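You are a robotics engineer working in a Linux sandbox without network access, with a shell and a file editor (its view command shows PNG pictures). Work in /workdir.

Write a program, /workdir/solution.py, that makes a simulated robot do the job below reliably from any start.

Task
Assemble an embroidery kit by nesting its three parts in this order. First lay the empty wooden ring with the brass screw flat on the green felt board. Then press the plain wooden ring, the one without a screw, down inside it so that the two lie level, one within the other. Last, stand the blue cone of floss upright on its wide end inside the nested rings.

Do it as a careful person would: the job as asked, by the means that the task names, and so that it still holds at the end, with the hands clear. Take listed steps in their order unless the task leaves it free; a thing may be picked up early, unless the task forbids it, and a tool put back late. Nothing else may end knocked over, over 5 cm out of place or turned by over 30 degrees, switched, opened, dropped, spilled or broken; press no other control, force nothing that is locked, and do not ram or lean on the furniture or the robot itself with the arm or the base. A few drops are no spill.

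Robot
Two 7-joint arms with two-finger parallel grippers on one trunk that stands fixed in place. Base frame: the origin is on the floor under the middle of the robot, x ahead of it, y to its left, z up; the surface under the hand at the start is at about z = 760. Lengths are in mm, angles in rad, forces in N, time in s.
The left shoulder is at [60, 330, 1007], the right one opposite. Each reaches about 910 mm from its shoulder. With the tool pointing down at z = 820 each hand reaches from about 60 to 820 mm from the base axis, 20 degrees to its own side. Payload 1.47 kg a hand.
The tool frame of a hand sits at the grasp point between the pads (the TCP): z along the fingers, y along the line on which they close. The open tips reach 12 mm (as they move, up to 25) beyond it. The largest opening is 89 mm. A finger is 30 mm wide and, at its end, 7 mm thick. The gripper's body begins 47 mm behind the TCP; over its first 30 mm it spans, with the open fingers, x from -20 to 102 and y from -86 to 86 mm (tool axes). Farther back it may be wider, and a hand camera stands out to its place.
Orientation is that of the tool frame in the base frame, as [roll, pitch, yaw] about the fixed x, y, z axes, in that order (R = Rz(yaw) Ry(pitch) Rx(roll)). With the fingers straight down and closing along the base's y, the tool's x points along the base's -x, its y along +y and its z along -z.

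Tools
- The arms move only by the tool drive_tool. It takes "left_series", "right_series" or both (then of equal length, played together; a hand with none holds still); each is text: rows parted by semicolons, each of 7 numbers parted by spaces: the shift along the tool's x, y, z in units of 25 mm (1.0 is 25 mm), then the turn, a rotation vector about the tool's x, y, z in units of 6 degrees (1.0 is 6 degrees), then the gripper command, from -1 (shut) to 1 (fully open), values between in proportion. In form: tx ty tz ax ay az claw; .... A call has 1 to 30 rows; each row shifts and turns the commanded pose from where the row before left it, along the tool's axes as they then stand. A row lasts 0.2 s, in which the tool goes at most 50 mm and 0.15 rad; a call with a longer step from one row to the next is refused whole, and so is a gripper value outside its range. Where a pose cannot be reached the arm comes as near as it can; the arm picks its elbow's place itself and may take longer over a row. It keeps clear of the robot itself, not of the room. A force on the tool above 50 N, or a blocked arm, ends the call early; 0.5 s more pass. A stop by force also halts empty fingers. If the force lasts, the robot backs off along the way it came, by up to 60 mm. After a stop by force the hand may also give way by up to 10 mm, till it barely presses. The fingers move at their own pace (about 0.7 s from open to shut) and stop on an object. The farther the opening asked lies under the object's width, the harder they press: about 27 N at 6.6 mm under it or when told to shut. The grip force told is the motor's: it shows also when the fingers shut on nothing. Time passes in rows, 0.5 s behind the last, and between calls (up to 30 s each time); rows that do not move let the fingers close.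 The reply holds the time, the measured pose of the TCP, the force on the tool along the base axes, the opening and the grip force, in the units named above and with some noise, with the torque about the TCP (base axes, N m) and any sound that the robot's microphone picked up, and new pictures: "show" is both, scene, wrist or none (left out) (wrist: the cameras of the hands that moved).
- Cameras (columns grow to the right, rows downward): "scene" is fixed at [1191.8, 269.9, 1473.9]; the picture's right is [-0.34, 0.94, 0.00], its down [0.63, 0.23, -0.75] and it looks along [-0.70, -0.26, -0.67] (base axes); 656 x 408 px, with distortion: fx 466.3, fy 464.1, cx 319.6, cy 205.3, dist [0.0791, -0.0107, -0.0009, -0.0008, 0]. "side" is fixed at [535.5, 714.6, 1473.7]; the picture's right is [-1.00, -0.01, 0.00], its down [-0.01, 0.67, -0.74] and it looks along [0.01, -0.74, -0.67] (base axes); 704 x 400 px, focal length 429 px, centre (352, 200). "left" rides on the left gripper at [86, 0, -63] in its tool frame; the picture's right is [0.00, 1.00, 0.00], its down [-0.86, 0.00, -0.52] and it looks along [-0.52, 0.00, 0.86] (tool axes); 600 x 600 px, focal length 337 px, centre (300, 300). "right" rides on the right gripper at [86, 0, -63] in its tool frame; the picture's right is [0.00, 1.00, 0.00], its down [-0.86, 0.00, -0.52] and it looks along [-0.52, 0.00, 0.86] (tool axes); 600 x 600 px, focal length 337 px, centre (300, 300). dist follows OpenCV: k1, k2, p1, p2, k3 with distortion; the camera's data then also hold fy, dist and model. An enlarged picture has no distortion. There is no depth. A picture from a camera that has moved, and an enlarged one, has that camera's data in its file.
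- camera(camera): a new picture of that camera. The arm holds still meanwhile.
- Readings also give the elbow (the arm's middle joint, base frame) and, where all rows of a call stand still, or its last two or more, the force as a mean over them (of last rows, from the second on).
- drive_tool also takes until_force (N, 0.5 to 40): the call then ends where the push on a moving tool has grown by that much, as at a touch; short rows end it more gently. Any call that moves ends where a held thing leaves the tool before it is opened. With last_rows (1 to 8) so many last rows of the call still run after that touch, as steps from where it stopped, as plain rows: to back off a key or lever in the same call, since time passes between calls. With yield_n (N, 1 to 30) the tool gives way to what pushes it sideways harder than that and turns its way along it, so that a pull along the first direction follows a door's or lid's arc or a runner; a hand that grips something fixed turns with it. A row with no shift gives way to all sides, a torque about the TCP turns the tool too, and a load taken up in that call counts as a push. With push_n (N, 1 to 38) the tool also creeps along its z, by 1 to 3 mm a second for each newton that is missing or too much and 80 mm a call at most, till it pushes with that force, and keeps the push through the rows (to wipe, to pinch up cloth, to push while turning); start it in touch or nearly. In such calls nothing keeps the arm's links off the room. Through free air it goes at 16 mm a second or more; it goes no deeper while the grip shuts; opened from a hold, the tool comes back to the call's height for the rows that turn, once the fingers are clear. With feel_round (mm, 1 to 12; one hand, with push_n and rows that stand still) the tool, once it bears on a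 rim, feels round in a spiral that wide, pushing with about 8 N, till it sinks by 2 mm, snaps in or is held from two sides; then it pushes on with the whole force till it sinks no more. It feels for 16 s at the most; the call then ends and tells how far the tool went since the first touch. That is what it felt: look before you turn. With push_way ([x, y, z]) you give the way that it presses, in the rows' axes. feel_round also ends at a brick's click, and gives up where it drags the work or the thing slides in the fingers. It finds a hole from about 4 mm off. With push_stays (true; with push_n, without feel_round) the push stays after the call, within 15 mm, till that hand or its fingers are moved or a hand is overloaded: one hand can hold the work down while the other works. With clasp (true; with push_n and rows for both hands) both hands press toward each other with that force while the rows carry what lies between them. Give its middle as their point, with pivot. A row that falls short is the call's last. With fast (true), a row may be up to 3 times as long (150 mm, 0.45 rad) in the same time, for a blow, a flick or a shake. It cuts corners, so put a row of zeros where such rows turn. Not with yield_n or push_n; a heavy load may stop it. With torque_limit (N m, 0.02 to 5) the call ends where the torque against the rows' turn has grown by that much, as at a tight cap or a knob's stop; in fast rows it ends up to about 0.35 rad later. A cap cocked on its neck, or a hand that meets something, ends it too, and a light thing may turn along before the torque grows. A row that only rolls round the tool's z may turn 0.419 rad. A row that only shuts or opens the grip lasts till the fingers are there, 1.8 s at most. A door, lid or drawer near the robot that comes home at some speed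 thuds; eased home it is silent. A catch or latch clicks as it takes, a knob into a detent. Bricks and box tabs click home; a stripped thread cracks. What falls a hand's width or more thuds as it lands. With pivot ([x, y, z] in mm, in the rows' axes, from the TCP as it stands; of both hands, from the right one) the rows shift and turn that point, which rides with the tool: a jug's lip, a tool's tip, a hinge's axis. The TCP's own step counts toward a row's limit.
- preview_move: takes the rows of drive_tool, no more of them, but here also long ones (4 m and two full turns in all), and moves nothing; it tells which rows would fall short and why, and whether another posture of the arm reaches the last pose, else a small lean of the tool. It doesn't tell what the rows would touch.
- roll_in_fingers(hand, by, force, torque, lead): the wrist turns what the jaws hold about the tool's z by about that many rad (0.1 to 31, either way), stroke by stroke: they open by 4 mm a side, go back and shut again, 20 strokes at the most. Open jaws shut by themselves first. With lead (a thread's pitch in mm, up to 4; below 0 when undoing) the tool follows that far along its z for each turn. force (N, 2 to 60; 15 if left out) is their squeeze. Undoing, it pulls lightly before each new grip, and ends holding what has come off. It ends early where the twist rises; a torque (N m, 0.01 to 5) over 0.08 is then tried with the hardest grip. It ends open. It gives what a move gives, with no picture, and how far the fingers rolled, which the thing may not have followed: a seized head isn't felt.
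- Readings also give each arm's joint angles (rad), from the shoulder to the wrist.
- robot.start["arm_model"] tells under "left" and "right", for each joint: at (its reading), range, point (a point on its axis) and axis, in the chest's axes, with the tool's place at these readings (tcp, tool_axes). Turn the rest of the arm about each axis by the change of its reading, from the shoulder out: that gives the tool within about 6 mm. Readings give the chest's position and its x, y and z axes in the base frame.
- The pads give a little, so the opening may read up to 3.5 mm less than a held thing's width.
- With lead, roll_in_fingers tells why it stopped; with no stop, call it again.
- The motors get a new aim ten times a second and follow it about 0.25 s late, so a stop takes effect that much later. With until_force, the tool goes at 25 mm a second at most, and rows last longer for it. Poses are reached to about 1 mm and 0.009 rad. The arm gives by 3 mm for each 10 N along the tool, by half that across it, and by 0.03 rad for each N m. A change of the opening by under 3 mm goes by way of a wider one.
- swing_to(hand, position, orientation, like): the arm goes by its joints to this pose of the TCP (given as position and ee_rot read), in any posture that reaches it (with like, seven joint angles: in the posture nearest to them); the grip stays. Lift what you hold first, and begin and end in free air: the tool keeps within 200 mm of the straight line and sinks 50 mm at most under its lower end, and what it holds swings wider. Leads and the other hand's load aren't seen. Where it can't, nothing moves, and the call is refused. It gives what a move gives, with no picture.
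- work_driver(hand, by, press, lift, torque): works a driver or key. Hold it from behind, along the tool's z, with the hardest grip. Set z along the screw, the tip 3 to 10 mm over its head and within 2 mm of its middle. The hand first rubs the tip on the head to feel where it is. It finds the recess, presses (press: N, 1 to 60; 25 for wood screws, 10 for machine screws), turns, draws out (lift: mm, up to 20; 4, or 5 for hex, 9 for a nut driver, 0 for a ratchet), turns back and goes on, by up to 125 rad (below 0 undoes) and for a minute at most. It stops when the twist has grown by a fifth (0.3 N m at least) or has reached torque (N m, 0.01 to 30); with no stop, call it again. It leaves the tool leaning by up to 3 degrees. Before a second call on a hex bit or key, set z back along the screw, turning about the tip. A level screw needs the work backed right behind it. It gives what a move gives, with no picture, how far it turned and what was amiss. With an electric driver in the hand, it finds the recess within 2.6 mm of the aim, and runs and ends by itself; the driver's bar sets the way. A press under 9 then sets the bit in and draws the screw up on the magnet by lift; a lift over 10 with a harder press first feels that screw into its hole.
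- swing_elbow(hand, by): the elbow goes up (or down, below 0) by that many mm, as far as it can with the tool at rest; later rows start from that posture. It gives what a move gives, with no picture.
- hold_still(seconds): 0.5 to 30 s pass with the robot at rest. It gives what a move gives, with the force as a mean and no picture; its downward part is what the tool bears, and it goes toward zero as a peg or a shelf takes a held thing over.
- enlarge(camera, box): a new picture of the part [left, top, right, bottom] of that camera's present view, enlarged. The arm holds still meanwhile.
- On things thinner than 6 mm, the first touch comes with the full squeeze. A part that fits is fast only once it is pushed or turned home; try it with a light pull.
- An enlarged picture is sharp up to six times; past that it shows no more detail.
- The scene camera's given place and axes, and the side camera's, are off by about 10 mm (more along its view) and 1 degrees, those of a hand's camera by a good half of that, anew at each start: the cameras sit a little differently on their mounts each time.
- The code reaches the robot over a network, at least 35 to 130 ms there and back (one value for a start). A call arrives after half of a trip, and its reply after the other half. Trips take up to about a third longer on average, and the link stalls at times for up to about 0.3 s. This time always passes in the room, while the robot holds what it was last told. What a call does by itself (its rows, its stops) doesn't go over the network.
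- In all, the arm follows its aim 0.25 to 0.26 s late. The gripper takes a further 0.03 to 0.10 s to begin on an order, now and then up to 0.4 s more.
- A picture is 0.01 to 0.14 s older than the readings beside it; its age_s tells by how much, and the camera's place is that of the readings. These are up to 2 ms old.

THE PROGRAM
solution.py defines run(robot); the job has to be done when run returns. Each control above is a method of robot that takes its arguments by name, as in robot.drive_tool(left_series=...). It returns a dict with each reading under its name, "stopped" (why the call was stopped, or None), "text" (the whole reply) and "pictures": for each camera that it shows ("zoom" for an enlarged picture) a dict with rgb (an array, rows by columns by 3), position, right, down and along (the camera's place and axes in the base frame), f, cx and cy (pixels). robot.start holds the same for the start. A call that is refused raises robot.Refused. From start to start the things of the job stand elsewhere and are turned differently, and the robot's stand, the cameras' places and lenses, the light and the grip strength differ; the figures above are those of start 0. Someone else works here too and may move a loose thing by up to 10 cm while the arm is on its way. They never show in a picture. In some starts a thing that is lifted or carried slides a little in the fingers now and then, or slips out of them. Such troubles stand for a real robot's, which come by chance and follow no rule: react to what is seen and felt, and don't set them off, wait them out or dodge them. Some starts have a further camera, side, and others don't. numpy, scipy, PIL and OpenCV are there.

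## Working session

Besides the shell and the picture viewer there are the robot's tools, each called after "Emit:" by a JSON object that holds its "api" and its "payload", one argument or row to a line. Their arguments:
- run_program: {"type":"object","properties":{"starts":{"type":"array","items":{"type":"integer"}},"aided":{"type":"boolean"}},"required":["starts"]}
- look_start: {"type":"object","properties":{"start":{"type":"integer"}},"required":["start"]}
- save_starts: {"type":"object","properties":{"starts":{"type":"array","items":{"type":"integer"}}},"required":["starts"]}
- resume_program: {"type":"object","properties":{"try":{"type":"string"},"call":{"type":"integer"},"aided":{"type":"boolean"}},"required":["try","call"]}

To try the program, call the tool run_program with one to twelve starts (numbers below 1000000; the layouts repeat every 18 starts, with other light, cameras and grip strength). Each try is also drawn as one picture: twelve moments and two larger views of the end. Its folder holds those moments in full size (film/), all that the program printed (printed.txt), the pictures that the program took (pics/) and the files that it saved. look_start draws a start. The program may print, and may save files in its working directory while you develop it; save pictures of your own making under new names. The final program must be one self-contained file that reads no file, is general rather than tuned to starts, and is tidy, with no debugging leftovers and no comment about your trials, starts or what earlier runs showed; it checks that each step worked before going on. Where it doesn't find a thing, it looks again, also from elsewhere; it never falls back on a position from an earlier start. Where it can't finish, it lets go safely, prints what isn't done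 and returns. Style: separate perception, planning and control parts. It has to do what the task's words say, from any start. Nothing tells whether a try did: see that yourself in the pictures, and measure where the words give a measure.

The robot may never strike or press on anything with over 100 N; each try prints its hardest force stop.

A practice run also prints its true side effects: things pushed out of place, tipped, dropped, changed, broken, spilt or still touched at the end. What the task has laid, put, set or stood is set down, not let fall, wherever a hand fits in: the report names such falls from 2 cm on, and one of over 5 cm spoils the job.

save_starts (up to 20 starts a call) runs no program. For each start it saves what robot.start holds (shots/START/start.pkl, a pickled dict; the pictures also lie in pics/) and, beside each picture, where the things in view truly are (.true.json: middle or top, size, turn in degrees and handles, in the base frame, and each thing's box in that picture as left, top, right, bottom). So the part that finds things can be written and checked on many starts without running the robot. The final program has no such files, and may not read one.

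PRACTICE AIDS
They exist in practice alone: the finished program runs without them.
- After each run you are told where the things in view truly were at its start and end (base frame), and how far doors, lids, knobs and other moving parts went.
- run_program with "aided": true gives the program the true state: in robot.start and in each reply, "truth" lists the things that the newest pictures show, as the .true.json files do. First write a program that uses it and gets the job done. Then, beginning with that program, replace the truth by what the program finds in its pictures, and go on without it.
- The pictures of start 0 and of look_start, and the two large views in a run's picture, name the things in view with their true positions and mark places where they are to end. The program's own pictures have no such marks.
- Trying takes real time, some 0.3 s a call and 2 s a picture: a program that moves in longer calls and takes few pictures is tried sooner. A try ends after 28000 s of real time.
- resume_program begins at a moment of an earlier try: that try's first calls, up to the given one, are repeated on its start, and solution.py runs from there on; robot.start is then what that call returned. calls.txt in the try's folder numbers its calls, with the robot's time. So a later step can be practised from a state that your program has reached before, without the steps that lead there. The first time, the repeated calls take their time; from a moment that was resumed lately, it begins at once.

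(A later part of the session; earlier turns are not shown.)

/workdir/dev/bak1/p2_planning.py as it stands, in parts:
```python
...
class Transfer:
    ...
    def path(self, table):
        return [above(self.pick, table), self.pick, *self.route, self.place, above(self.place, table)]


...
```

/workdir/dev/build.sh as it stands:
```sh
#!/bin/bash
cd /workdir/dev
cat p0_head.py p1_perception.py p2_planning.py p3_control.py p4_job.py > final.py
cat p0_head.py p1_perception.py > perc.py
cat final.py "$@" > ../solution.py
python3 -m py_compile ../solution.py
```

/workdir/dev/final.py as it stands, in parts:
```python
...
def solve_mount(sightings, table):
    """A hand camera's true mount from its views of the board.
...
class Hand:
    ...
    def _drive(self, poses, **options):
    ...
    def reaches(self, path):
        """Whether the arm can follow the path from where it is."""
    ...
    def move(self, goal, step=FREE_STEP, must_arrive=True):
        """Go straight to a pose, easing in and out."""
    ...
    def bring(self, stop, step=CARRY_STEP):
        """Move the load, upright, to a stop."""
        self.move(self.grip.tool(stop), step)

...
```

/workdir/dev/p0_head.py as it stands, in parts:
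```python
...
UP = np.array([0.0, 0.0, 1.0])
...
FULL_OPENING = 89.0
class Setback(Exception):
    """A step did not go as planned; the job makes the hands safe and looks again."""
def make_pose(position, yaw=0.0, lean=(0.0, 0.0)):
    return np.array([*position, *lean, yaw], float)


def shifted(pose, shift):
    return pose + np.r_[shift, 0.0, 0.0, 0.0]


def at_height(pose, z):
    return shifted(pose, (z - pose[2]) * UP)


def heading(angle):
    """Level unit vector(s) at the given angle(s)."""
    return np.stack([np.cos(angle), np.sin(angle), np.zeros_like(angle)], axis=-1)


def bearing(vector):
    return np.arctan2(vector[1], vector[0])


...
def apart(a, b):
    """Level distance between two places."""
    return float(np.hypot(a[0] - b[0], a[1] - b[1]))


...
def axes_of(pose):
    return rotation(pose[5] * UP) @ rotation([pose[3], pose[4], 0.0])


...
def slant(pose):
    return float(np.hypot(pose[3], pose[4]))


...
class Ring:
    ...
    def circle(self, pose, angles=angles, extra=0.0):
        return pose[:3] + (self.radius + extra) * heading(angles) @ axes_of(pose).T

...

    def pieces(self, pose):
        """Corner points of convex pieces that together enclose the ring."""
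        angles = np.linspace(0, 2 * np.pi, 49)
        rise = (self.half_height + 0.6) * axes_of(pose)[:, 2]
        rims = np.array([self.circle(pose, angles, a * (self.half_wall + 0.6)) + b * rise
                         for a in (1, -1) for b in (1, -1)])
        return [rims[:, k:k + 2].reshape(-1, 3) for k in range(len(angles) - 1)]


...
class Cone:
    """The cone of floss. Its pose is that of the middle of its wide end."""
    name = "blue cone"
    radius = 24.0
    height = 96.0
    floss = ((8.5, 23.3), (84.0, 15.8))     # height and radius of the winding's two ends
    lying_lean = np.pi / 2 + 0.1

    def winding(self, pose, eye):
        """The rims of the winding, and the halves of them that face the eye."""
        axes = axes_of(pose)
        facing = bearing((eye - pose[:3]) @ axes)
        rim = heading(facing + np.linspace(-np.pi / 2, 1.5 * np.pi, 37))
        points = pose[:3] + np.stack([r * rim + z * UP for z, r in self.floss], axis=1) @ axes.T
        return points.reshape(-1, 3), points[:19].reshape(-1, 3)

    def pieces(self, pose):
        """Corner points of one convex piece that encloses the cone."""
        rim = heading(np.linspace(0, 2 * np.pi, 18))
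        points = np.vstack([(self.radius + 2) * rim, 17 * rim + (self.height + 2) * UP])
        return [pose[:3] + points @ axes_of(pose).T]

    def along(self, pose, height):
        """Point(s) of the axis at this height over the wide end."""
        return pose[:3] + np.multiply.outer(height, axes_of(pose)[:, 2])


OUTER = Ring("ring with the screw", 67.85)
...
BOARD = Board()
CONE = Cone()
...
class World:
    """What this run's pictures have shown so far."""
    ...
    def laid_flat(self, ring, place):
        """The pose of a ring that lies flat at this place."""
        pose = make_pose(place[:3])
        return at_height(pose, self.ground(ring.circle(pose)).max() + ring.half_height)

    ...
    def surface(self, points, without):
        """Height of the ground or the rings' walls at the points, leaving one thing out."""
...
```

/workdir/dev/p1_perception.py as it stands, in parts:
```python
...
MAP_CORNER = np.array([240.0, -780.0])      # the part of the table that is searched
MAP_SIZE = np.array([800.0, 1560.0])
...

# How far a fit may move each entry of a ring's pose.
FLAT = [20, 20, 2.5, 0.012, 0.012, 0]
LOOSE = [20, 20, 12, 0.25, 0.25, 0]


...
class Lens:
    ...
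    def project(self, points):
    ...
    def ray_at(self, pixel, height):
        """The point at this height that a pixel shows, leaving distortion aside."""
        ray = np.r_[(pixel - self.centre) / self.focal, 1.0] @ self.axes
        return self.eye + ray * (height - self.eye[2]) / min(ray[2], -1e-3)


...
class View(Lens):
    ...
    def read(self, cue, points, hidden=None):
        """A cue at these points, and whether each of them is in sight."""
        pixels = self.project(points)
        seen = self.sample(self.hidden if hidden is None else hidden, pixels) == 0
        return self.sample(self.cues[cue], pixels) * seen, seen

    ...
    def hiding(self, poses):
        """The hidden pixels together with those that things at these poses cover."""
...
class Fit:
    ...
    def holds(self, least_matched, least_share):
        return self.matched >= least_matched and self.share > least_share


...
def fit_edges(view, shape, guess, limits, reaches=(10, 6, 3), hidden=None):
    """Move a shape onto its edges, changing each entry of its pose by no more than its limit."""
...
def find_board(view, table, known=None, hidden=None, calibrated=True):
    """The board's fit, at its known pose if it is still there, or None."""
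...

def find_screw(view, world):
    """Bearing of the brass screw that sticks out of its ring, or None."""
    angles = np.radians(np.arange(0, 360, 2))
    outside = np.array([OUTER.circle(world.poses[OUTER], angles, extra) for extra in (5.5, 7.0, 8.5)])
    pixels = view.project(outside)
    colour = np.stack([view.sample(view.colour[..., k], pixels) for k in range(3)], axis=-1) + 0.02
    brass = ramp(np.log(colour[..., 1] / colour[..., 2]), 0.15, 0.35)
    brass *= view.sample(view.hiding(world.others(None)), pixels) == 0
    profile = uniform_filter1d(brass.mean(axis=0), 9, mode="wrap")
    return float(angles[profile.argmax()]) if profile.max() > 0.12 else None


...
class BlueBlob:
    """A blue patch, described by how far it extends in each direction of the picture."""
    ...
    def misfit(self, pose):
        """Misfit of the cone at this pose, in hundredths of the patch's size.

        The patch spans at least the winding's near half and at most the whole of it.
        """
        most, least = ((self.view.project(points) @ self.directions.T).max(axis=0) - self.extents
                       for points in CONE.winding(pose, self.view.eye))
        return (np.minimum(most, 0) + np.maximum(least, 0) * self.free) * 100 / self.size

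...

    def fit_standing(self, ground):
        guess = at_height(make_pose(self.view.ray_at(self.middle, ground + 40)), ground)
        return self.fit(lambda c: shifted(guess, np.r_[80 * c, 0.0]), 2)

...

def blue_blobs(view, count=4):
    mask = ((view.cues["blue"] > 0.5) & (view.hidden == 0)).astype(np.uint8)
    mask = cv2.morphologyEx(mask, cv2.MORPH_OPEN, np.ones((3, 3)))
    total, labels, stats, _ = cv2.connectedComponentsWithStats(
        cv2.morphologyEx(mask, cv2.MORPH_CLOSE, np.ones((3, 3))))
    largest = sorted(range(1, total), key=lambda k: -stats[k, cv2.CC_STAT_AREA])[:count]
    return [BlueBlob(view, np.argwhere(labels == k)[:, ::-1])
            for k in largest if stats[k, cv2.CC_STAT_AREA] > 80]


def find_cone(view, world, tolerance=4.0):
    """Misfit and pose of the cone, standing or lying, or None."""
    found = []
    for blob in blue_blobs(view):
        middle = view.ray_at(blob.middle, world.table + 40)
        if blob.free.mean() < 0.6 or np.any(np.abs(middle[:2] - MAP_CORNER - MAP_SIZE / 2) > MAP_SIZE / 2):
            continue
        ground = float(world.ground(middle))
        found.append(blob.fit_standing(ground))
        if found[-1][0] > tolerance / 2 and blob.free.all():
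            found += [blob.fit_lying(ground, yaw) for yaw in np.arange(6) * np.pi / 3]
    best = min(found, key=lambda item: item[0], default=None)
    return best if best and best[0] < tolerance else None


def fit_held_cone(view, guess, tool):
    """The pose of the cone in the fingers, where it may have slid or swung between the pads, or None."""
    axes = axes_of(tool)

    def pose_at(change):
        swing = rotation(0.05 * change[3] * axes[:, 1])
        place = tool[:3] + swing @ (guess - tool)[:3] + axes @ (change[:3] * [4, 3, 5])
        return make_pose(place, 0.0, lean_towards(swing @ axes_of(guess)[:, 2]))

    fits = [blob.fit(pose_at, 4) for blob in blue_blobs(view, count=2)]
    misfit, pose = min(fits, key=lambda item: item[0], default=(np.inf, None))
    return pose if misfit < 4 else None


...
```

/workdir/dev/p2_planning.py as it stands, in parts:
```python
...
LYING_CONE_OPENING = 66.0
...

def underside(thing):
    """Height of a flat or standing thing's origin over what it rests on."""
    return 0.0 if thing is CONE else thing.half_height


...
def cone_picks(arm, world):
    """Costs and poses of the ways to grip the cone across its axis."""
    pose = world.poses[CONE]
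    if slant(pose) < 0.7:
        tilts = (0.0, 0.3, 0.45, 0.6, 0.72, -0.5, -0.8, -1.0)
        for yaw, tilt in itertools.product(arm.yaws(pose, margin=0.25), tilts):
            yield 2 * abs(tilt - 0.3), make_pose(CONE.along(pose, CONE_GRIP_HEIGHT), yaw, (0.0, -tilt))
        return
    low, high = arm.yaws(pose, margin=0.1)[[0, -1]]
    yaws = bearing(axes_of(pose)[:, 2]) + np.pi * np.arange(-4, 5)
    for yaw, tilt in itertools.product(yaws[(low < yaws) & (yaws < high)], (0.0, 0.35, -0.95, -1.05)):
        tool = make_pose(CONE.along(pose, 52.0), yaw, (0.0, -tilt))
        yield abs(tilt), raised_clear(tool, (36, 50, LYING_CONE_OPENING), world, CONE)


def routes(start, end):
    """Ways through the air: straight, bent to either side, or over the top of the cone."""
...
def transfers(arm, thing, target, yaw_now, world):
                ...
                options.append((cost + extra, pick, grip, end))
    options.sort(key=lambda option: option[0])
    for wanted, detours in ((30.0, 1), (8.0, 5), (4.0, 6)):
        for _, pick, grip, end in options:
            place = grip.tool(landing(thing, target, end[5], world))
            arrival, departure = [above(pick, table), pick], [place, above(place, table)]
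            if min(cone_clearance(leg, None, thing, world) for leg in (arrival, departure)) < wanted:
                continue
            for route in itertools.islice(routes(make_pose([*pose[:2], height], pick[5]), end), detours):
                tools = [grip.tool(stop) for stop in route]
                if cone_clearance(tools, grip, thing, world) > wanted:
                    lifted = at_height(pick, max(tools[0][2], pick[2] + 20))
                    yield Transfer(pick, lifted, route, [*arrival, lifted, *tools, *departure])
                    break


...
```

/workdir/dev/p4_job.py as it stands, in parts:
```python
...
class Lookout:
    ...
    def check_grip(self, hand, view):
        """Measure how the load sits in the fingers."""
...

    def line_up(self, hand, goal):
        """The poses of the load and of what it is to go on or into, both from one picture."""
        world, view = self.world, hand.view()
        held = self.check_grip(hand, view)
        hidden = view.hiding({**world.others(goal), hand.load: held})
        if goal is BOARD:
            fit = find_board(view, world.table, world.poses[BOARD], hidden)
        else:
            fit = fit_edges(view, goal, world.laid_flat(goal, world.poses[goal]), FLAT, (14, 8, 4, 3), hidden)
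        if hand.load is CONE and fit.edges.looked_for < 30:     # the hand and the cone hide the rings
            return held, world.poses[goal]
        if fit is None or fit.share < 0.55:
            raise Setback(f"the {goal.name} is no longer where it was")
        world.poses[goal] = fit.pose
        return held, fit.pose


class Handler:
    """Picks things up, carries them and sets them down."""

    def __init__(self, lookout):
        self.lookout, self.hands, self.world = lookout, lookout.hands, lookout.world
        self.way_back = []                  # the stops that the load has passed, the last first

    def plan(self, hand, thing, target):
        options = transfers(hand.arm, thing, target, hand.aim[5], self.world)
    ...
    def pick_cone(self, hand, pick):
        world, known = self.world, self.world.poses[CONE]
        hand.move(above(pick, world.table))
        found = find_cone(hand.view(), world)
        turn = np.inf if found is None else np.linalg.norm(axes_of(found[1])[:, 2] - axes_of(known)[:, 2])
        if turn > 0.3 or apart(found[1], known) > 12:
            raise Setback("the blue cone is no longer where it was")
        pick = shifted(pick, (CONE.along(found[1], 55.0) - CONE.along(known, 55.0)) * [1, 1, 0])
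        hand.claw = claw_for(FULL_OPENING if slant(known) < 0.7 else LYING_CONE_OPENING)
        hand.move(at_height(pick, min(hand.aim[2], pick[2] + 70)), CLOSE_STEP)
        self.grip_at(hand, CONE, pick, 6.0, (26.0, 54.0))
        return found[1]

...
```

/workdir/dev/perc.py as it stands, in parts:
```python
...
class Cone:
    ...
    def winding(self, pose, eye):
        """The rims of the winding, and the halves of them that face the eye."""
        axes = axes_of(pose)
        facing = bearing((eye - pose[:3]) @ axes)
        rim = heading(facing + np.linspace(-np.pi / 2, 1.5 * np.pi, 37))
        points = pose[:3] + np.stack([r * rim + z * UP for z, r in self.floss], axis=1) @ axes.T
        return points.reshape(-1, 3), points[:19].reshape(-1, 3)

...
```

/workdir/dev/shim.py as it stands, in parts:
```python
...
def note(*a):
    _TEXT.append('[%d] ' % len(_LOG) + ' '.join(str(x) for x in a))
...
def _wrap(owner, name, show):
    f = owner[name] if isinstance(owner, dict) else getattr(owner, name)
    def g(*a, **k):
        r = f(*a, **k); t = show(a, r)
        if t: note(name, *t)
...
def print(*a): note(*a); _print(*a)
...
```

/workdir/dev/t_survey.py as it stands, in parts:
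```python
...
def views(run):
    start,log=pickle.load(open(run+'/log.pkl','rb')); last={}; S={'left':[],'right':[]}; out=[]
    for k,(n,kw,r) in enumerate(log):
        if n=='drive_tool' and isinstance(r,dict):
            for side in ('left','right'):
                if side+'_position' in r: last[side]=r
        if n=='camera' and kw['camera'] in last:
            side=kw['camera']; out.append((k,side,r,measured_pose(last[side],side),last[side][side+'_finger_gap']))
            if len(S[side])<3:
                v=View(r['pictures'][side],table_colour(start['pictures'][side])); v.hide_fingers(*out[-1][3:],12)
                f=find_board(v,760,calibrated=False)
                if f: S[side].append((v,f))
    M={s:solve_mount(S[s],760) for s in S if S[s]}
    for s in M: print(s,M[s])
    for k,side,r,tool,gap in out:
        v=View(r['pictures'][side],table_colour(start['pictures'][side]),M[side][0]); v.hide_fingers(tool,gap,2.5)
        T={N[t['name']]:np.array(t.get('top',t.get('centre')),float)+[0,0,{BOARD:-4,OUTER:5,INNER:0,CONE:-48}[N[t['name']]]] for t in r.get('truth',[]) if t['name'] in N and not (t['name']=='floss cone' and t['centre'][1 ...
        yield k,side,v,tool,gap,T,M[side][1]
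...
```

```bash
cd /workdir; for s in 3 12; do echo == $s; awk '/plan.*blue/{f=1} f' runs/012_start$s/notes.txt | sed "s/{'B.*'C'/{C/" | cut -c1-250; done; echo == 15; sed "s/{'B.*'I'/{I/" runs/012_start15/notes.txt | cut -c1-250 | sed -n 5,40p; echo; grep -h "try_insertion\|line_up" runs/012_start*/notes.txt | sed "s/{'B.*//" | cut -c1-150
```

```text
== 3
[100] plan left blue cone (array([663.71, 310.87, 824.  ,   0.  ,  -0.3 ,   4.4 ]), 2, array([ 446.9 , -216.31,  832.  ,   -0.  ,   -0.3 ,    4.39]))
[104] lower left False [663.5 313.3 825.3] tips 812.9
[105] open_to left 41.0
[107] check_grip (664.3 311.3 793.6 s0.004) off [-18.07   0.48 -64.03] axis [0.29 0.01 0.96] gap 41.0
[110] STOPPED stopped in row 13 (left hand): the held thing left the tool; the commanded pose is now the measured one
[110] Setback: the blue cone has left the fingers
[115] survey felt  ['felt (446.4 -215.9 760.0 s0.000)', 'ring (446.6 -216.3 773.4 s0.010)', 'plain(445.6 -215.6 774.1 s0.005)'] screw 244 {C: [510, -60, 808]}
[118] survey blue  ['felt (446.4 -215.9 760.0 s0.000)', 'ring (446.6 -216.3 773.4 s0.010)', 'plain(445.6 -215.6 774.1 s0.005)'] screw 244 {C: [510, -60, 808]}
[124] survey blue  ['blue (510.5 -58.9 760.0 s0.000)', 'felt (446.4 -215.9 760.0 s0.000)', 'ring (446.6 -216.3 773.4 s0.010)', 'plain(445.6 -215.6 774.1 s0.005)'] screw 244 {C: [510, -60, 808]}
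[127] survey blue  ['felt (446.4 -215.9 760.0 s0.000)', 'blue (510.3 -55.6 760.0 s0.000)', 'ring (446.6 -216.3 773.4 s0.010)', 'plain(445.6 -215.6 774.1 s0.005)'] screw 244 {C: [510, -60, 808]}
[128] plan right blue cone (array([510.28, -55.64, 824.  ,   0.  ,  -0.3 ,  -1.74]), 2, array([ 446.57, -216.32,  832.  ,   -0.  ,   -0.3 ,   -1.83]))
[132] lower right False [510.  -58.4 825.1] tips 812.5
[133] open_to right 40.1
[135] check_grip (509.9 -59.7 794.6 s0.007) off [-18.4   -0.48 -63.51] axis [0.29 0.   0.96] gap 40.1
[138] check_grip (446.1 -215.9 795.6 s0.010) off [-18.58  -0.75 -63.63] axis [0.3  0.   0.96] gap 40.1
[138] line_up held (446.1 -215.9 795.6 s0.010) goal (446.7 -216.4 773.6 s0.006) (97, 111) {C: [446, -217, 845, 1]}
[141] lower right True [ 448.  -215.6  833.3] tips 809.5
[146] survey blue  ['felt (446.7 -215.9 760.0 s0.000)', 'blue (447.7 -215.6 768.0 s0.000)', 'ring (446.8 -216.4 773.4 s0.008)', 'plain(445.8 -215.6 774.4 s0.009)'] screw None {C: [448, -217, 816]}
[147] The kit is assembled.
[147] cpu 46
== 12
[100] plan left blue cone (array([705.2 , 294.87, 823.9 ,   0.  ,  -0.3 ,   1.25]), 2, array([510.96, -56.87, 831.9 ,  -0.  ,  -0.3 ,   1.28]))
[104] lower left False [704.5 294.7 825.3] tips 812.8
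[105] open_to left 40.4
[107] check_grip (705.0 295.7 792.4 s0.002) off [-18.86  -0.   -64.37] axis [0.3  0.   0.95] gap 40.4
[109] STOPPED stopped in row 19 (left hand): the held thing left the tool; the commanded pose is now the measured one
[109] Setback: the blue cone has left the fingers
[114] survey felt  ['felt (510.2 -57.0 759.9 s0.000)', 'ring (510.7 -56.8 773.3 s0.011)', 'plain(510.1 -56.2 774.1 s0.007)'] screw 342 {C: [592, 90, 808]}
[117] survey blue  ['felt (510.2 -57.0 759.9 s0.000)', 'ring (510.7 -56.8 773.3 s0.011)', 'plain(510.1 -56.2 774.1 s0.007)'] screw 342 {C: [592, 90, 808]}
[123] survey blue  ['felt (510.2 -57.0 759.9 s0.000)', 'blue (591.3 89.1 759.9 s0.000)', 'ring (510.7 -56.8 773.3 s0.011)', 'plain(510.1 -56.2 774.1 s0.007)'] screw 342 {C: [592, 90, 808]}
[126] survey blue  ['felt (510.2 -57.0 759.9 s0.000)', 'blue (591.6 87.3 759.9 s0.000)', 'ring (510.7 -56.8 773.3 s0.011)', 'plain(510.1 -56.2 774.1 s0.007)'] screw 342 {C: [592, 90, 808]}
[127] plan left blue cone (array([591.62,  87.3 , 823.9 ,   0.  ,  -0.3 ,   1.3 ]), 2, array([510.69, -56.84, 831.9 ,  -0.  ,  -0.3 ,   1.28]))
[131] lower left False [590.8  88.6 824.9] tips 812.5
[132] open_to left 40.5
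[134] check_grip (590.4 89.6 794.4 s0.002) off [-18.87  -0.13 -63.75] axis [0.3  0.   0.95] gap 40.5
[137] check_grip (509.3 -58.0 795.5 s0.013) off [-18.66  -0.29 -63.92] axis [0.31 0.   0.95] gap 40.5
[137] line_up held (509.3 -58.0 795.5 s0.013) goal (510.5 -57.5 772.9 s0.001) (72, 98) {C: [510, -56, 845]}
[140] lower left True [510.  -58.7 833.1] tips 809.4
[145] survey blue  ['felt (510.0 -58.3 759.9 s0.000)', 'blue (510.0 -57.7 767.9 s0.000)', 'ring (510.3 -56.9 772.8 s0.011)', 'plain(509.5 -58.0 774.1 s0.007)'] screw 344 {C: [511, -56, 816]}
[146] The kit is assembled.
[146] cpu 47
== 15
[32] survey blue  ['blue (858.3 391.8 759.9 s0.000)', 'felt (534.3 -57.3 759.9 s0.000)'] screw None {I: [495, -306, 765], 'O': [495, 233, 760], 'C': [860, 395, 808]}
[35] survey ring  ['ring (495.3 232.5 765.1 s0.002)', 'blue (858.3 391.8 759.9 s0.000)', 'felt (534.3 -57.3 759.9 s0.000)'] screw 132 {I: [495, -306, 765], 'O': [495, 233, 760], 'C': [860, 395, 808]}
[36] plan left ring with the screw (array([427.61, 227.32, 787.32,   0.  ,   0.  ,   1.65]), 2, array([466.47, -57.73, 795.25,   0.  ,  -0.  ,   1.58]))
[41] lower left False [427.2 227.9 787.4] tips 762.2
[42] open_to left 5.5
[44] check_grip (493.5 233.4 801.2 s0.004) off [  0.49 -66.54 -22.18] axis [-0.  0.  1.] gap 5.5
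[47] check_grip (534.8 -58.2 800.5 s0.006) off [  0.01 -66.37 -21.98] axis [0. 0. 1.] gap 5.5
[47] line_up held (534.8 -58.2 800.5 s0.006) goal (534.1 -56.8 760.7 s0.003) (65, 65) {I: [495, -306, 765], 'O': [535, -58, 795], 'C': [860, 395, 808]}
[50] lower left True [467.8 -57.4 795.1] tips 770.3
[55] survey ring  ['felt (533.8 -57.5 759.9 s0.000)', 'ring (534.5 -57.2 773.8 s0.007)', 'blue (858.3 391.8 759.9 s0.000)'] screw 128 {I: [495, -306, 765], 'O': [535, -57, 768], 'C': [860, 395, 808]}
[59] survey plain ['plain(495.4 -306.1 764.5 s0.001)', 'felt (533.8 -57.5 759.9 s0.000)', 'ring (534.5 -57.2 773.8 s0.007)', 'blue (858.3 391.8 759.9 s0.000)'] screw 128 {I: [495, -306, 765], 'O': [535, -57, 768], 'C': [860, 395, 808]}
[60] plan right plain ring (array([ 434.57, -291.28,  789.79,    0.  ,    0.  ,   -1.81]), 2, array([472.81, -46.86, 798.25,  -0.  ,  -0.  ,  -1.74]))
[65] lower right False [ 434.4 -292.   789. ] tips 763.8
[66] open_to right 6.0
[68] check_grip (495.6 -306.4 800.5 s0.006) off [  0.05  62.94 -25.53] axis [-0.01  0.    1.  ] gap 6.0
[72] check_grip (534.5 -58.0 808.8 s0.002) off [ -0.13  62.6  -25.43] axis [-0.01  0.    1.  ] gap 6.0
[72] line_up held (534.5 -58.0 808.8 s0.002) goal (535.7 -57.3 772.6 s0.006) (160, 183) {I: [533, -58, 809], 'O': [535, -57, 768], 'C': [860, 395, 808]}
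[75] lower right True [473.8 -47.5 803. ] tips 778.1
[75] try_insertion True outer (535.7 -57.3 772.6 s0.006) held (535.7 -57.2 777.8 s0.002)
[81] survey plain ['felt (534.7 -56.7 759.9 s0.000)', 'ring (535.0 -57.1 772.6 s0.011)', 'plain(534.6 -56.3 773.7 s0.004)', 'blue (858.3 391.8 759.9 s0.000)'] screw 124 {I: [534, -57, 773], 'O': [534, -57, 768], 'C': [860, 395, 808]}
[85] lower right True [536.2   7.2 802.2] tips 777.8
[88] lower right True [478.9 -87.8 802.3] tips 777.9
[91] lower right True [590.  -89.2 802.1] tips 777.7
[96] survey plain ['felt (535.0 -56.5 759.9 s0.000)', 'ring (535.4 -56.8 772.8 s0.011)', 'plain(534.9 -56.0 774.0 s0.004)', 'blue (858.3 391.8 759.9 s0.000)'] screw 124 {I: [534, -57, 773], 'O': [535, -57, 768], 'C': [860, 395, 808]}
[100] survey blue  ['blue (858.4 393.7 759.9 s0.000)', 'felt (535.0 -56.5 759.9 s0.000)', 'ring (535.4 -56.8 772.8 s0.011)', 'plain(534.9 -56.0 774.0 s0.004)'] screw 124 {I: [534, -57, 773], 'O': [535, -57, 768], 'C': [860, 395, 808]}
[101] plan left blue cone (array([858.42, 393.69, 823.9 ,   0.  ,  -0.72,   0.03]), 2, array([535.38, -56.83, 831.9 ,  -0.  ,  -0.72,   0.  ]))
[105] lower left False [861.3 393.6 824.1] tips 811.6
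[106] open_to left 40.6
[108] check_grip (859.8 393.0 793.7 s0.004) off [-44.67  -0.2  -48.43] axis [ 0.67 -0.    0.75] gap 40.6
[112] check_grip (534.8 -57.6 796.1 s0.025) off [-45.    -1.01 -48.1 ] axis [ 0.68 -0.    0.73] gap 40.6
[112] Setback: the ring with the screw is no longer where it was
[114] check_grip (535.2 -57.1 811.9 s0.005) off [-44.65  -0.27 -47.99] axis [ 0.67 -0.    0.74] gap 40.6
[120] lower left True [859.9 394.1 824.3] tips 800.6
[126] survey felt  ['felt (535.2 -56.8 759.9 s0.000)', 'ring (535.7 -57.1 773.0 s0.010)', 'plain(535.2 -56.3 774.1 s0.004)', 'blue (859.0 393.6 758.8 s0.002)'] screw 124 {I: [534, -57, 773], 'O': [535, -57, 768], 'C': [859, 394, 808]}
[130] survey blue  ['blue (858.1 393.4 759.9 s0.000)', 'felt (535.2 -56.8 759.9 s0.000)', 'ring (535.7 -57.1 773.0 s0.010)', 'plain(535.2 -56.3 774.1 s0.004)'] screw 124 {I: [534, -57, 773], 'O': [535, -57, 768], 'C': [859, 394, 808]}
[131] plan left blue cone (array([858.06, 393.37, 823.9 ,   0.  ,  -0.72,   0.03]), 2, array([535.66, -57.1 , 831.9 ,  -0.  ,  -0.72,   0.  ]))

[37] line_up held (567.3 8.6 802.3 s0.006) goal (566.3 10.4 760.4 s0.003) (71, 71) 
[71] line_up held (566.4 10.4 808.5 s0.001) goal (566.2 9.3 772.8 s0.001) (169, 178) 
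[73] try_insertion True outer (566.2 9.3 772.8 s0.001) held (566.1 10.3 778.0 s0.001)
[109] line_up held (566.1 10.0 794.0 s0.005) goal (566.2 9.0 773.0 s0.004) (91, 106) 
[47] line_up held (509.1 -58.6 802.2 s0.009) goal (509.8 -58.8 760.4 s0.004) (84, 84) 
[72] line_up held (510.0 -56.6 807.4 s0.006) goal (511.6 -56.8 772.7 s0.004) (176, 193) 
[74] try_insertion True outer (511.6 -56.8 772.7 s0.004) held (511.3 -55.8 777.1 s0.005)
[137] line_up held (509.3 -58.0 795.5 s0.013) goal (510.5 -57.5 772.9 s0.001) (72, 98) 
[48] line_up held (620.1 -119.1 801.4 s0.007) goal (619.9 -119.9 760.5 s0.001) (70, 70) 
[72] line_up held (619.3 -121.0 807.8 s0.005) goal (619.8 -121.0 772.8 s0.002) (166, 175) 
[74] try_insertion True outer (619.8 -121.0 772.8 s0.002) held (619.2 -121.6 778.7 s0.004)
[110] line_up held (620.0 -120.1 793.4 s0.005) goal (620.5 -121.5 773.0 s0.002) (82, 99) 
[47] line_up held (534.8 -58.2 800.5 s0.006) goal (534.1 -56.8 760.7 s0.003) (65, 65) 
[72] line_up held (534.5 -58.0 808.8 s0.002) goal (535.7 -57.3 772.6 s0.006) (160, 183) 
[75] try_insertion True outer (535.7 -57.3 772.6 s0.006) held (535.7 -57.2 777.8 s0.002)
[172] line_up held (536.0 -56.1 796.1 s0.010) goal (534.7 -57.1 773.9 s0.002) (45, 72) 
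[47] line_up held (503.8 -52.6 800.7 s0.006) goal (504.0 -50.1 760.1 s0.001) (68, 68) 
[72] line_up held (504.4 -49.9 808.9 s0.006) goal (504.5 -50.9 772.7 s0.001) (182, 193) 
[74] try_insertion True outer (504.5 -50.9 772.7 s0.001) held (504.9 -50.1 777.4 s0.004)
[114] line_up held (503.7 -49.6 795.6 s0.003) goal (503.0 -49.2 773.1 s0.009) (107, 114) 
[63] line_up held (437.3 -56.7 800.3 s0.007) goal (438.3 -56.0 761.2 s0.001) (75, 75) 
[88] line_up held (437.8 -53.6 809.0 s0.016) goal (437.9 -55.5 773.3 s0.004) (190, 198) 
[91] try_insertion True outer (437.9 -55.5 773.3 s0.004) held (436.6 -55.2 777.9 s0.005)
[127] line_up held (435.8 -56.3 795.4 s0.008) goal (435.7 -53.4 773.4 s0.003) (102, 109) 
[48] line_up held (446.9 -216.2 801.7 s0.007) goal (447.0 -215.8 761.1 s0.000) (66, 66) 
[72] line_up held (446.8 -216.0 808.7 s0.004) goal (446.7 -215.9 773.2 s0.002) (151, 161) 
[74] try_insertion True outer (446.7 -215.9 773.2 s0.002) held (446.5 -216.3 776.7 s0.006)
[138] line_up held (446.1 -215.9 795.6 s0.010) goal (446.7 -216.4 773.6 s0.006) (97, 111) 
[44] line_up held (479.0 -47.4 801.2 s0.011) goal (481.0 -45.5 760.7 s0.001) (67, 67) 
[69] line_up held (480.2 -44.8 808.2 s0.006) goal (481.6 -45.1 773.0 s0.001) (165, 181) 
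[71] try_insertion True outer (481.6 -45.1 773.0 s0.001) held (482.1 -44.8 778.1 s0.005)
[107] line_up held (479.7 -46.0 792.7 s0.007) goal (481.2 -45.3 773.2 s0.004) (74, 100) 
```

```bash
cd /workdir/dev; python3 - <<'E'
import pickle,numpy as np,cv2
from PIL import Image
ims=[]
for run,k in (('012_start3',117),('012_start3',123),('012_start15',111)):
    start,log=pickle.load(open(f'../runs/{run}/log.pkl','rb'))
    n,kw,r=log[k]; ims.append(list(r['pictures'].values())[0]['rgb'])
Image.fromarray(np.hstack(ims)).resize((1500,500)).save('/tmp/sheet.png')
E
sed -n 108,126p ../runs/012_start3/calls.txt | cut -c1-100
```

```text
108 209.8 s drive_tool
109 213.7 s drive_tool
110 216.8 s drive_tool
111 218.5 s drive_tool
112 223.9 s drive_tool
113 224.0 s preview_move
114 227.6 s drive_tool
115 227.6 s camera
116 228.8 s preview_move
117 230.6 s drive_tool
118 230.7 s camera
119 236.2 s drive_tool
120 236.2 s camera
121 236.3 s camera
122 236.7 s preview_move
123 241.2 s drive_tool
124 241.3 s camera
125 241.8 s preview_move
126 243.0 s drive_tool
```

View /tmp/sheet.png

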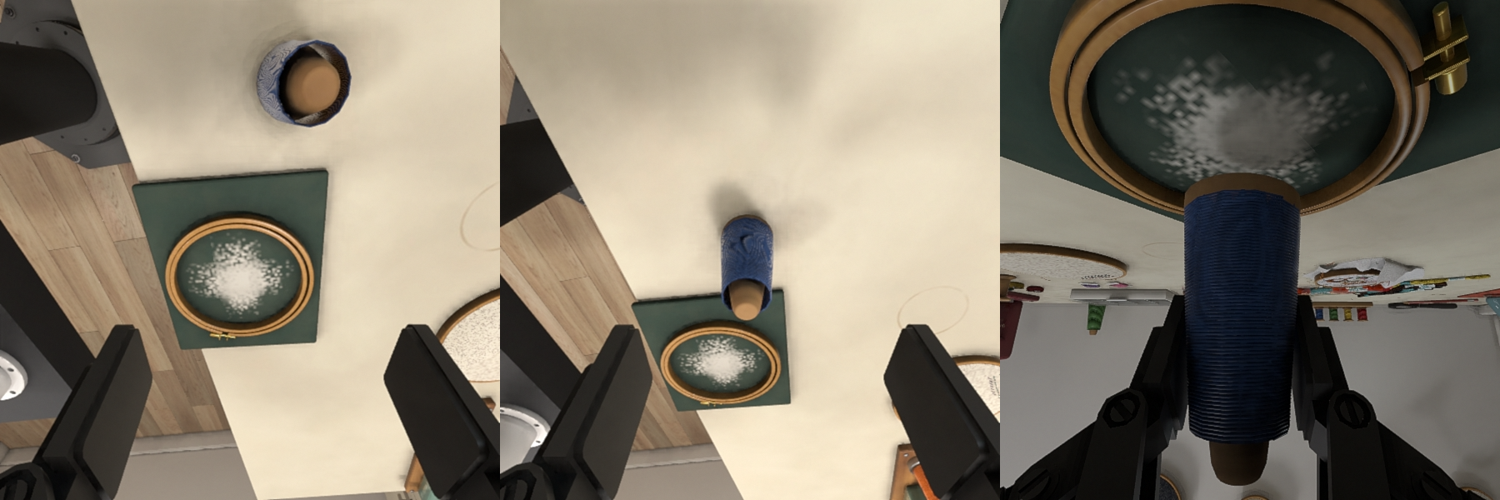

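```bash
cd /workdir/dev; cat > ed.py <<'E'
def sub(path, old, new):
    s=open(path).read()
    assert s.count(old)>=1, (path, old)
    open(path,'w').write(s.replace(old,new))
def between(path, a, b, new):
    s=open(path).read()
    i=s.index(a); j=s.index(b,i)
    open(path,'w').write(s[:i]+new+s[j:])
E
python3 - <<'E'
from ed import *
p='p1_perception.py'
between(p,'    def fit_standing(self, ground):','def blue_blobs(','''    def fit_standing(self, ground, limits):
        guess = at_height(make_pose(self.view.ray_at(self.middle, ground + 40)), ground)
        return self.fit(lambda c: guess + np.tanh(c) * limits, 6)

    def fit_lying(self, ground, yaw):
        middle = self.view.ray_at(self.middle, ground + CONE.radius)
        guess = make_pose(middle - 40 * heading(yaw), yaw, (0.0, CONE.lying_lean))
        return self.fit(lambda c: guess + np.tanh(c) * LYING, 6)


''')
sub(p,'''# How far a fit may move each entry of a ring's pose.
FLAT = [20, 20, 2.5, 0.012, 0.012, 0]
LOOSE = [20, 20, 12, 0.25, 0.25, 0]
''','''# How far a fit may move each entry of a ring's pose, and of the cone's.
FLAT = [20, 20, 2.5, 0.012, 0.012, 0]
LOOSE = [20, 20, 12, 0.25, 0.25, 0]
UPRIGHT = [80, 80, 0, 0, 0, 0]
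LEANING = [80, 80, 12, 0.5, 0.5, 0]
LYING = [80, 80, 14, 0, 0.35, 2]
''')
between(p,'def blue_blobs(','def fit_held_cone(','''def blue_blobs(view, count=4):
    """The largest blue patches. Pieces that lie close together count as one."""
    mask = ((view.cues["blue"] > 0.5) & (view.hidden == 0)).astype(np.uint8)
    mask = cv2.morphologyEx(mask, cv2.MORPH_OPEN, np.ones((3, 3)))
    labels = cv2.connectedComponents(cv2.morphologyEx(mask, cv2.MORPH_CLOSE, np.ones((5, 5))))[1] * mask
    areas = np.bincount(labels.ravel())[1:]
    return [BlueBlob(view, np.argwhere(labels == k + 1)[:, ::-1])
            for k in np.argsort(-areas)[:count] if areas[k] > 80]


def find_cone(view, world, tolerance=4.0):
    """Misfit and pose of the cone, be it upright, leaning on an edge or lying; or None."""
    found = []
    for blob in blue_blobs(view):
        middle = view.ray_at(blob.middle, world.table + 40)
        if blob.free.mean() < 0.6 or np.any(np.abs(middle[:2] - MAP_CORNER - MAP_SIZE / 2) > MAP_SIZE / 2):
            continue
        ground = float(world.ground(middle))
        found.append(blob.fit_standing(ground, UPRIGHT))
        if found[-1][0] > 1.5 and blob.free.all():
            fits = [blob.fit_lying(ground, yaw) for yaw in np.arange(6) * np.pi / 3]
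            leaning = blob.fit_standing(ground, LEANING)
            if np.ptp(world.surface(leaning[1][:3] + CONE.footprint, without=CONE)) > 3:
                fits.append(leaning)
            found += [(misfit + 0.7, pose) for misfit, pose in fits]
    best = min(found, key=lambda item: item[0], default=None)
    return best if best and best[0] < tolerance else None


''')
sub(p,'''def find_screw(''','''def ring_shows_at(view, ring, pose, hidden):
    """Whether there is wood at most of the places in sight where the ring should be."""
    wood, seen = view.read("wood", ring.circle(pose), hidden)
    return wood.sum() >= 0.5 * seen.sum()


def find_screw(''')
sub('p0_head.py','''    lying_lean = np.pi / 2 + 0.1
''','''    lying_lean = np.pi / 2 + 0.1
    footprint = (radius + 3) * heading(np.linspace(0, 2 * np.pi, 24))
''')
p='p2_planning.py'
sub(p,'''            for route in itertools.islice(routes(make_pose([*pose[:2], height], pick[5]), end), detours):
''','''            start = make_pose([*pose[:2], height], end[5] if is_lying(pose) else pick[5])
            for route in itertools.islice(routes(start, end), detours):
''')
sub(p,"    if slant(pose) < 0.7:\n","    if not is_lying(pose):\n")
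sub(p,'''def underside(''','''def is_lying(cone):
    return slant(cone) > 0.8


def underside(''')
p='p4_job.py'
sub(p,"FULL_OPENING if slant(known) < 0.7 else LYING_CONE_OPENING","LYING_CONE_OPENING if is_lying(known) else FULL_OPENING")
between(p,'    def line_up(','class Handler','''    def line_up(self, hand, goal):
        """The poses of the load and of what it is to go on or into, both from one picture."""
        world, view = self.world, hand.view()
        held, known = self.check_grip(hand, view), world.poses[goal]
        hidden = view.hiding({hand.load: held})
        if hand.load is CONE:               # it has room to spare, so the rings need only be there
            if ring_shows_at(view, goal, known, hidden):
                return held, known
        else:
            fit = (find_board(view, world.table, known, hidden) if goal is BOARD else
                   fit_edges(view, goal, world.laid_flat(goal, known), FLAT, (14, 8, 4, 3), hidden))
            if fit and fit.holds(30, 0.55):
                world.poses[goal] = fit.pose
                return held, fit.pose
        raise Setback(f"the {goal.name} is no longer where it was")


''')
sub(p,'''        turn = np.inf if found is None else np.linalg.norm(axes_of(found[1])[:, 2] - axes_of(known)[:, 2])
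        if turn > 0.3 or apart(found[1], known) > 12:
            raise Setback("the blue cone is no longer where it was")
        pick = shifted(pick, (CONE.along(found[1], 55.0) - CONE.along(known, 55.0)) * [1, 1, 0])
''','''        shift = found and CONE.along(found[1], 55.0) - CONE.along(known, 55.0)
        if found is None or np.linalg.norm(shift) > 16 or axes_of(found[1])[:, 2] @ axes_of(known)[:, 2] < 0.85:
            raise Setback("the blue cone is no longer where it was")
        pick = shifted(pick, shift * [1, 1, 0])
''')
E
cat > inj_cone.py <<'E'

# ---- injected cone topples (dev only) ----
_rng = np.random.default_rng()
_left = [3]
_carry = Handler.carry
def _carry2(self, hand, thing, transfer):
    _carry(self, hand, thing, transfer)
    if thing is CONE and _left[0] > 0:
        _left[0] -= 1
        w = self.world; o = w.poses[OUTER]
        ang = bearing(hand.arm.shoulder - o[:3]) + _rng.uniform(-0.9, 0.9)
        r = _rng.choice([45, 60, 75, 90, 110, 170])
        stop = make_pose([*(o[:3] + r * heading(ang))[:2], w.table + 36], hand.aim[5])
        hand.bring(stop)
        tool = hand.aim.copy()
        if slant(tool) < 0.8 and _rng.random() < 0.7:
            a = _rng.uniform(0, 2 * np.pi); tool[3:5] += 0.5 * np.array([np.cos(a), np.sin(a)])
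            if hand.reaches([tool]): hand.move(tool)
        note('INJECT drop at r', r, hand.pose)
        hand.claw = 1.0; hand._drive([hand.aim] * 6); hand.opening = 0.0
        raise Setback('injected drop')
Handler.carry = _carry2
_wrap(globals(), 'find_cone', lambda a, r: ('none',) if r is None else ('%.2f' % r[0], r[1], 'mid', CONE.along(r[1], 48.)))
ATTEMPTS = 16
E
./build.sh shim.py inj_cone.py
cat > t_cones.py <<'E'
import sys; from t_survey import *
for run in sys.argv[1:]:
    out=[]
    for k,side,v,tool,gap,T,board in views(run):
        if gap<80 or CONE not in T: continue
        px=v.project(T[CONE]+40*UP)
        if not (0<px[0]<600 and 0<px[1]<560) or apart(T[CONE],v.ray_at(np.array([300,245.]),760))>190: continue
        w=World(); w.poses[BOARD]=board; f=find_cone(v,w)
        out.append('%d:'%k+('-' if f is None else '%.1f/%.0fmm/s%.1f'%(f[0],apart(f[1],T[CONE]),slant(f[1]))))
    print(run[-11:],*out)
E
python3 t_cones.py ../runs/012_start* ../runs/009_start6 | grep -v "^left\|^right"
```

```text
/012_start0 21:1.8/0mm/s0.0 97:1.7/1mm/s0.0 100:2.0/2mm/s0.0 116:0.7/1mm/s0.0
012_start12 31:2.9/2mm/s0.0 34:0.5/2mm/s0.0 98:2.0/2mm/s0.0 101:0.5/2mm/s0.0 116:- 122:0.5/1mm/s0.0 125:0.6/2mm/s0.0 128:0.5/2mm/s0.0 144:0.9/2mm/s0.0
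012_start14 31:1.5/1mm/s0.0 98:1.6/1mm/s0.0 101:1.7/2mm/s0.0 117:0.7/1mm/s0.0
012_start15 31:2.2/4mm/s0.0 99:1.3/2mm/s0.0 102:0.4/2mm/s0.0 129:0.7/1mm/s0.0 132:0.5/2mm/s0.0 159:0.7/2mm/s0.0 162:0.5/2mm/s0.0 179:1.1/1mm/s0.0
012_start17 31:3.0/3mm/s0.0 34:1.8/2mm/s0.0 98:3.3/3mm/s0.0 105:2.1/1mm/s0.0 121:3.4/5mm/s0.0
/012_start2 47:4.0/75mm/s1.9 115:- 118:3.4/72mm/s2.0 134:3.4/18mm/s1.3
/012_start3 31:2.1/2mm/s0.0 98:2.2/2mm/s0.0 101:1.2/1mm/s0.0 117:- 123:1.1/1mm/s0.0 126:3.8/4mm/s0.0 129:1.0/2mm/s0.0 145:0.8/1mm/s0.0
/012_start4 28:2.1/1mm/s0.0 95:1.8/2mm/s0.0 98:0.5/2mm/s0.0 114:0.7/2mm/s0.0
/009_start6 21:2.0/1mm/s0.0 24:- 42:- 126:0.9/1mm/s0.0 129:0.5/1mm/s0.0 144:1.2/2mm/s0.0
```

```bash
cd /workdir/dev; cat > t_blue.py <<'E'
import sys; from t_survey import *
from PIL import Image
tiles=[]
for spec in sys.argv[1:]:
    run,ks=spec.split(':'); ks=list(map(int,ks.split(',')))
    for k,side,v,tool,gap,T,board in views('../runs/'+run):
        if k not in ks: continue
        c=np.clip(v.project(T[CONE]+45*UP),90,510).astype(int); sl=np.s_[c[1]-90:c[1]+90,c[0]-90:c[0]+90]
        a=v.picture['rgb'][sl]; b=np.repeat((v.cues['blue'][sl]*255).astype(np.uint8)[...,None],3,2)
        for q in v.project(CONE.winding(make_pose(T[CONE]),v.eye)[0])-c+90: cv2.circle(b,tuple(map(int,q)),0,(255,0,0),-1)
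        tiles.append(np.vstack([a,b]))
Image.fromarray(cv2.resize(np.hstack(tiles),None,fx=1.3,fy=1.3)).save('/tmp/sheet.png')
E
python3 t_blue.py 012_start2:47,115,118,134 012_start17:98,121 012_start3:126 012_start12:31 >/dev/null; grep "blue" ../runs/012_start2/notes.txt | sed "s/'felt[^']*'//; s/'ring[^']*'//; s/'plain[^']*'//; s/{'B.*'C'/{C/" | cut -c1-200
```

```text
[48] survey blue  ['blue (611.6 375.2 760.0 s0.000)', ] screw None {C: [610, 376, 808]}
[51] survey ring  [, 'blue (611.6 375.2 760.0 s0.000)', ] screw 354 {C: [610, 376, 808]}
[71] survey ring  [, , 'blue (611.6 375.2 760.0 s0.000)'] screw 348 {C: [610, 376, 808]}
[75] survey plain [, , , 'blue (611.6 375.2 760.0 s0.000)'] screw 348 {C: [610, 376, 808]}
[97] survey plain [, , , 'blue (611.6 375.2 760.0 s0.000)'] screw 342 {C: [610, 376, 808]}
[112] survey plain [, , , 'blue (611.6 375.2 760.0 s0.000)'] screw 346 {C: [610, 376, 808]}
[116] survey blue  ['blue (610.9 374.8 760.0 s0.000)', , , ] screw 346 {C: [610, 376, 808]}
[117] plan left blue cone (array([610.88, 374.8 , 824.  ,   0.  ,  -0.3 ,  -3.83]), 2, array([436.1 , -54.52, 832.  ,  -0.  ,  -0.3 ,  -3.87]))
[135] survey blue  [, 'blue (435.6 -53.1 768.0 s0.000)', , ] screw 348 {C: [435, -53, 816]}
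```

View /tmp/sheet.png

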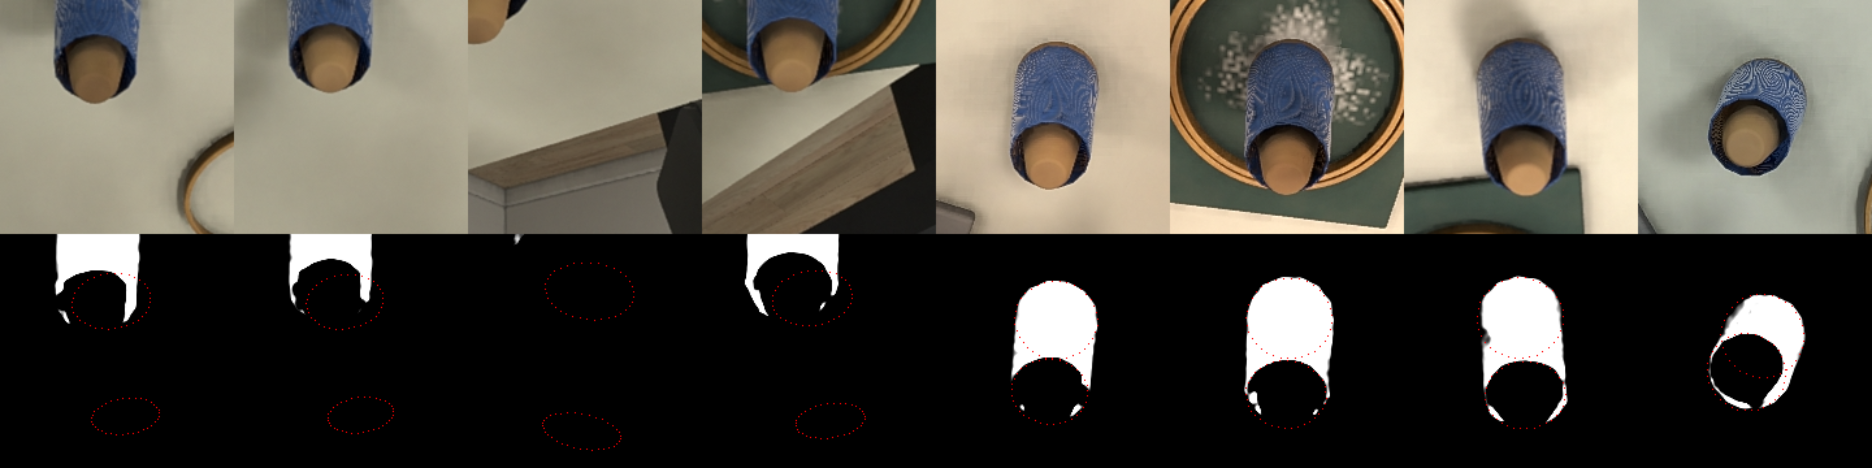

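```bash
cd /workdir/dev; python3 - <<'E'
from ed import *
sub('t_survey.py','''                if f: S[side].append((v,f))
''','''                if f: S[side].append((v,f))
                if len(S[side])==3 and solve_mount(S[side],760)[2]>0.7: S[side]=[]
''')
sub('t_survey.py',"    for s in M: print(s,M[s])\n","")
E
cat > t_conefit.py <<'E'
import sys,glob,os; from t_survey import *
import final
if not os.path.exists('/tmp/cv.pkl'):
    D=[]
    for run in sorted(glob.glob('../runs/012_start*'))+['../runs/009_start6','../runs/011_start8']:
        for k,side,v,tool,gap,T,board in views(run):
            if gap<80 or CONE not in T: continue
            px=v.project(T[CONE]+40*UP)
            if not (0<px[0]<600 and 0<px[1]<560) or apart(T[CONE],v.ray_at(np.array([300,245.]),760))>190: continue
            D.append((run[-7:],k,v,T[CONE],board))
    pickle.dump(D,open('/tmp/cv.pkl','wb'))
D=pickle.load(open('/tmp/cv.pkl','rb'))
for arc in (90,70,50,30):
    def winding(pose,eye):
        axes=axes_of(pose); facing=bearing((eye-pose[:3])@axes)
        ang=np.linspace(-np.pi,np.pi,37); rim=heading(facing+ang)
        low,top=(pose[:3]+(r*rim+z*UP)@axes.T for z,r in CONE.floss)
        return np.vstack([low,top]),np.vstack([low[abs(ang)<=np.pi/2+.01],top[abs(ang)<=np.radians(arc+1)]])
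    CONE.winding=winding; R=[]
    for run,k,v,t,board in D:
        b=blue_blobs(v)
        if not b: R.append((9,99,0)); continue
        f=b[0].fit_standing(t[2],UPRIGHT); R.append((f[0],apart(f[1],t),b[0].free.mean()))
    R=np.array(R); ok=R[:,2]>0.6
    print(arc,'misfit pct',np.percentile(R[ok,0],[50,90,100]),'err',np.percentile(R[ok,1],[50,90,100]),[(D[i][0],D[i][1],*np.round(R[i],1).tolist()) for i in np.argsort(-R[:,0])[:6]])
E
python3 t_conefit.py
```

```text
90 misfit pct [1.34 3.33 7.89] err [1.71 3.11 6.92] [('start12', 116, 7.9, 6.9, 1.0), ('_start3', 117, 7.6, 1.4, 1.0), ('_start6', 24, 4.3, 2.9, 0.8), ('_start6', 42, 4.2, 1.6, 0.8), ('_start3', 126, 3.8, 4.4, 1.0), ('start17', 121, 3.4, 4.8, 1.0)]
70 misfit pct [0.64 1.24 5.45] err [1.33 1.96 4.28] [('start12', 116, 5.4, 1.4, 1.0), ('_start3', 117, 5.1, 4.0, 1.0), ('_start6', 24, 3.3, 4.3, 0.8), ('_start6', 42, 3.0, 1.4, 0.8), ('_start6', 21, 2.0, 1.2, 1.0), ('start12', 31, 1.3, 1.1, 1.0)]
50 misfit pct [0.64 1.23 3.2 ] err [1.33 2.06 5.17] [('_start3', 117, 3.2, 5.2, 1.0), ('start12', 116, 3.2, 2.3, 1.0), ('_start6', 24, 2.9, 4.7, 0.8), ('_start6', 21, 2.0, 1.2, 1.0), ('_start6', 42, 1.7, 1.3, 0.8), ('start12', 31, 1.2, 1.0, 1.0)]
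30 misfit pct [0.64 1.21 3.2 ] err [1.32 2.06 5.17] [('_start3', 117, 3.2, 5.2, 1.0), ('start12', 116, 3.1, 3.0, 1.0), ('_start6', 24, 2.9, 4.7, 0.8), ('_start6', 21, 2.0, 1.2, 1.0), ('start12', 31, 1.2, 1.0, 1.0), ('start14', 98, 1.2, 1.0, 1.0)]
```

```bash
cd /workdir/dev; python3 - <<'E'
from ed import *
between('p0_head.py','    def winding(self, pose, eye):','    def pieces(self, pose):\n        """Corner points of one','''    def winding(self, pose, eye):
        """The two rims of the winding, and the parts of them that the eye is sure to see."""
        axes = axes_of(pose)
        angles = np.linspace(-np.pi, np.pi, 37)
        rim = heading(bearing((eye - pose[:3]) @ axes) + angles)
        low, top = (pose[:3] + (radius * rim + height * UP) @ axes.T for height, radius in self.floss)
        return np.vstack([low, top]), np.vstack([low[np.abs(angles) < 1.6], top[np.abs(angles) < 0.9]])

''')
sub('p1_perception.py',"The patch spans at least the winding's near half and at most the whole of it.","The patch spans at least the winding's near side and at most the whole of it.")
E
./build.sh shim.py inj_cone.py
```

```text
(no output)
```

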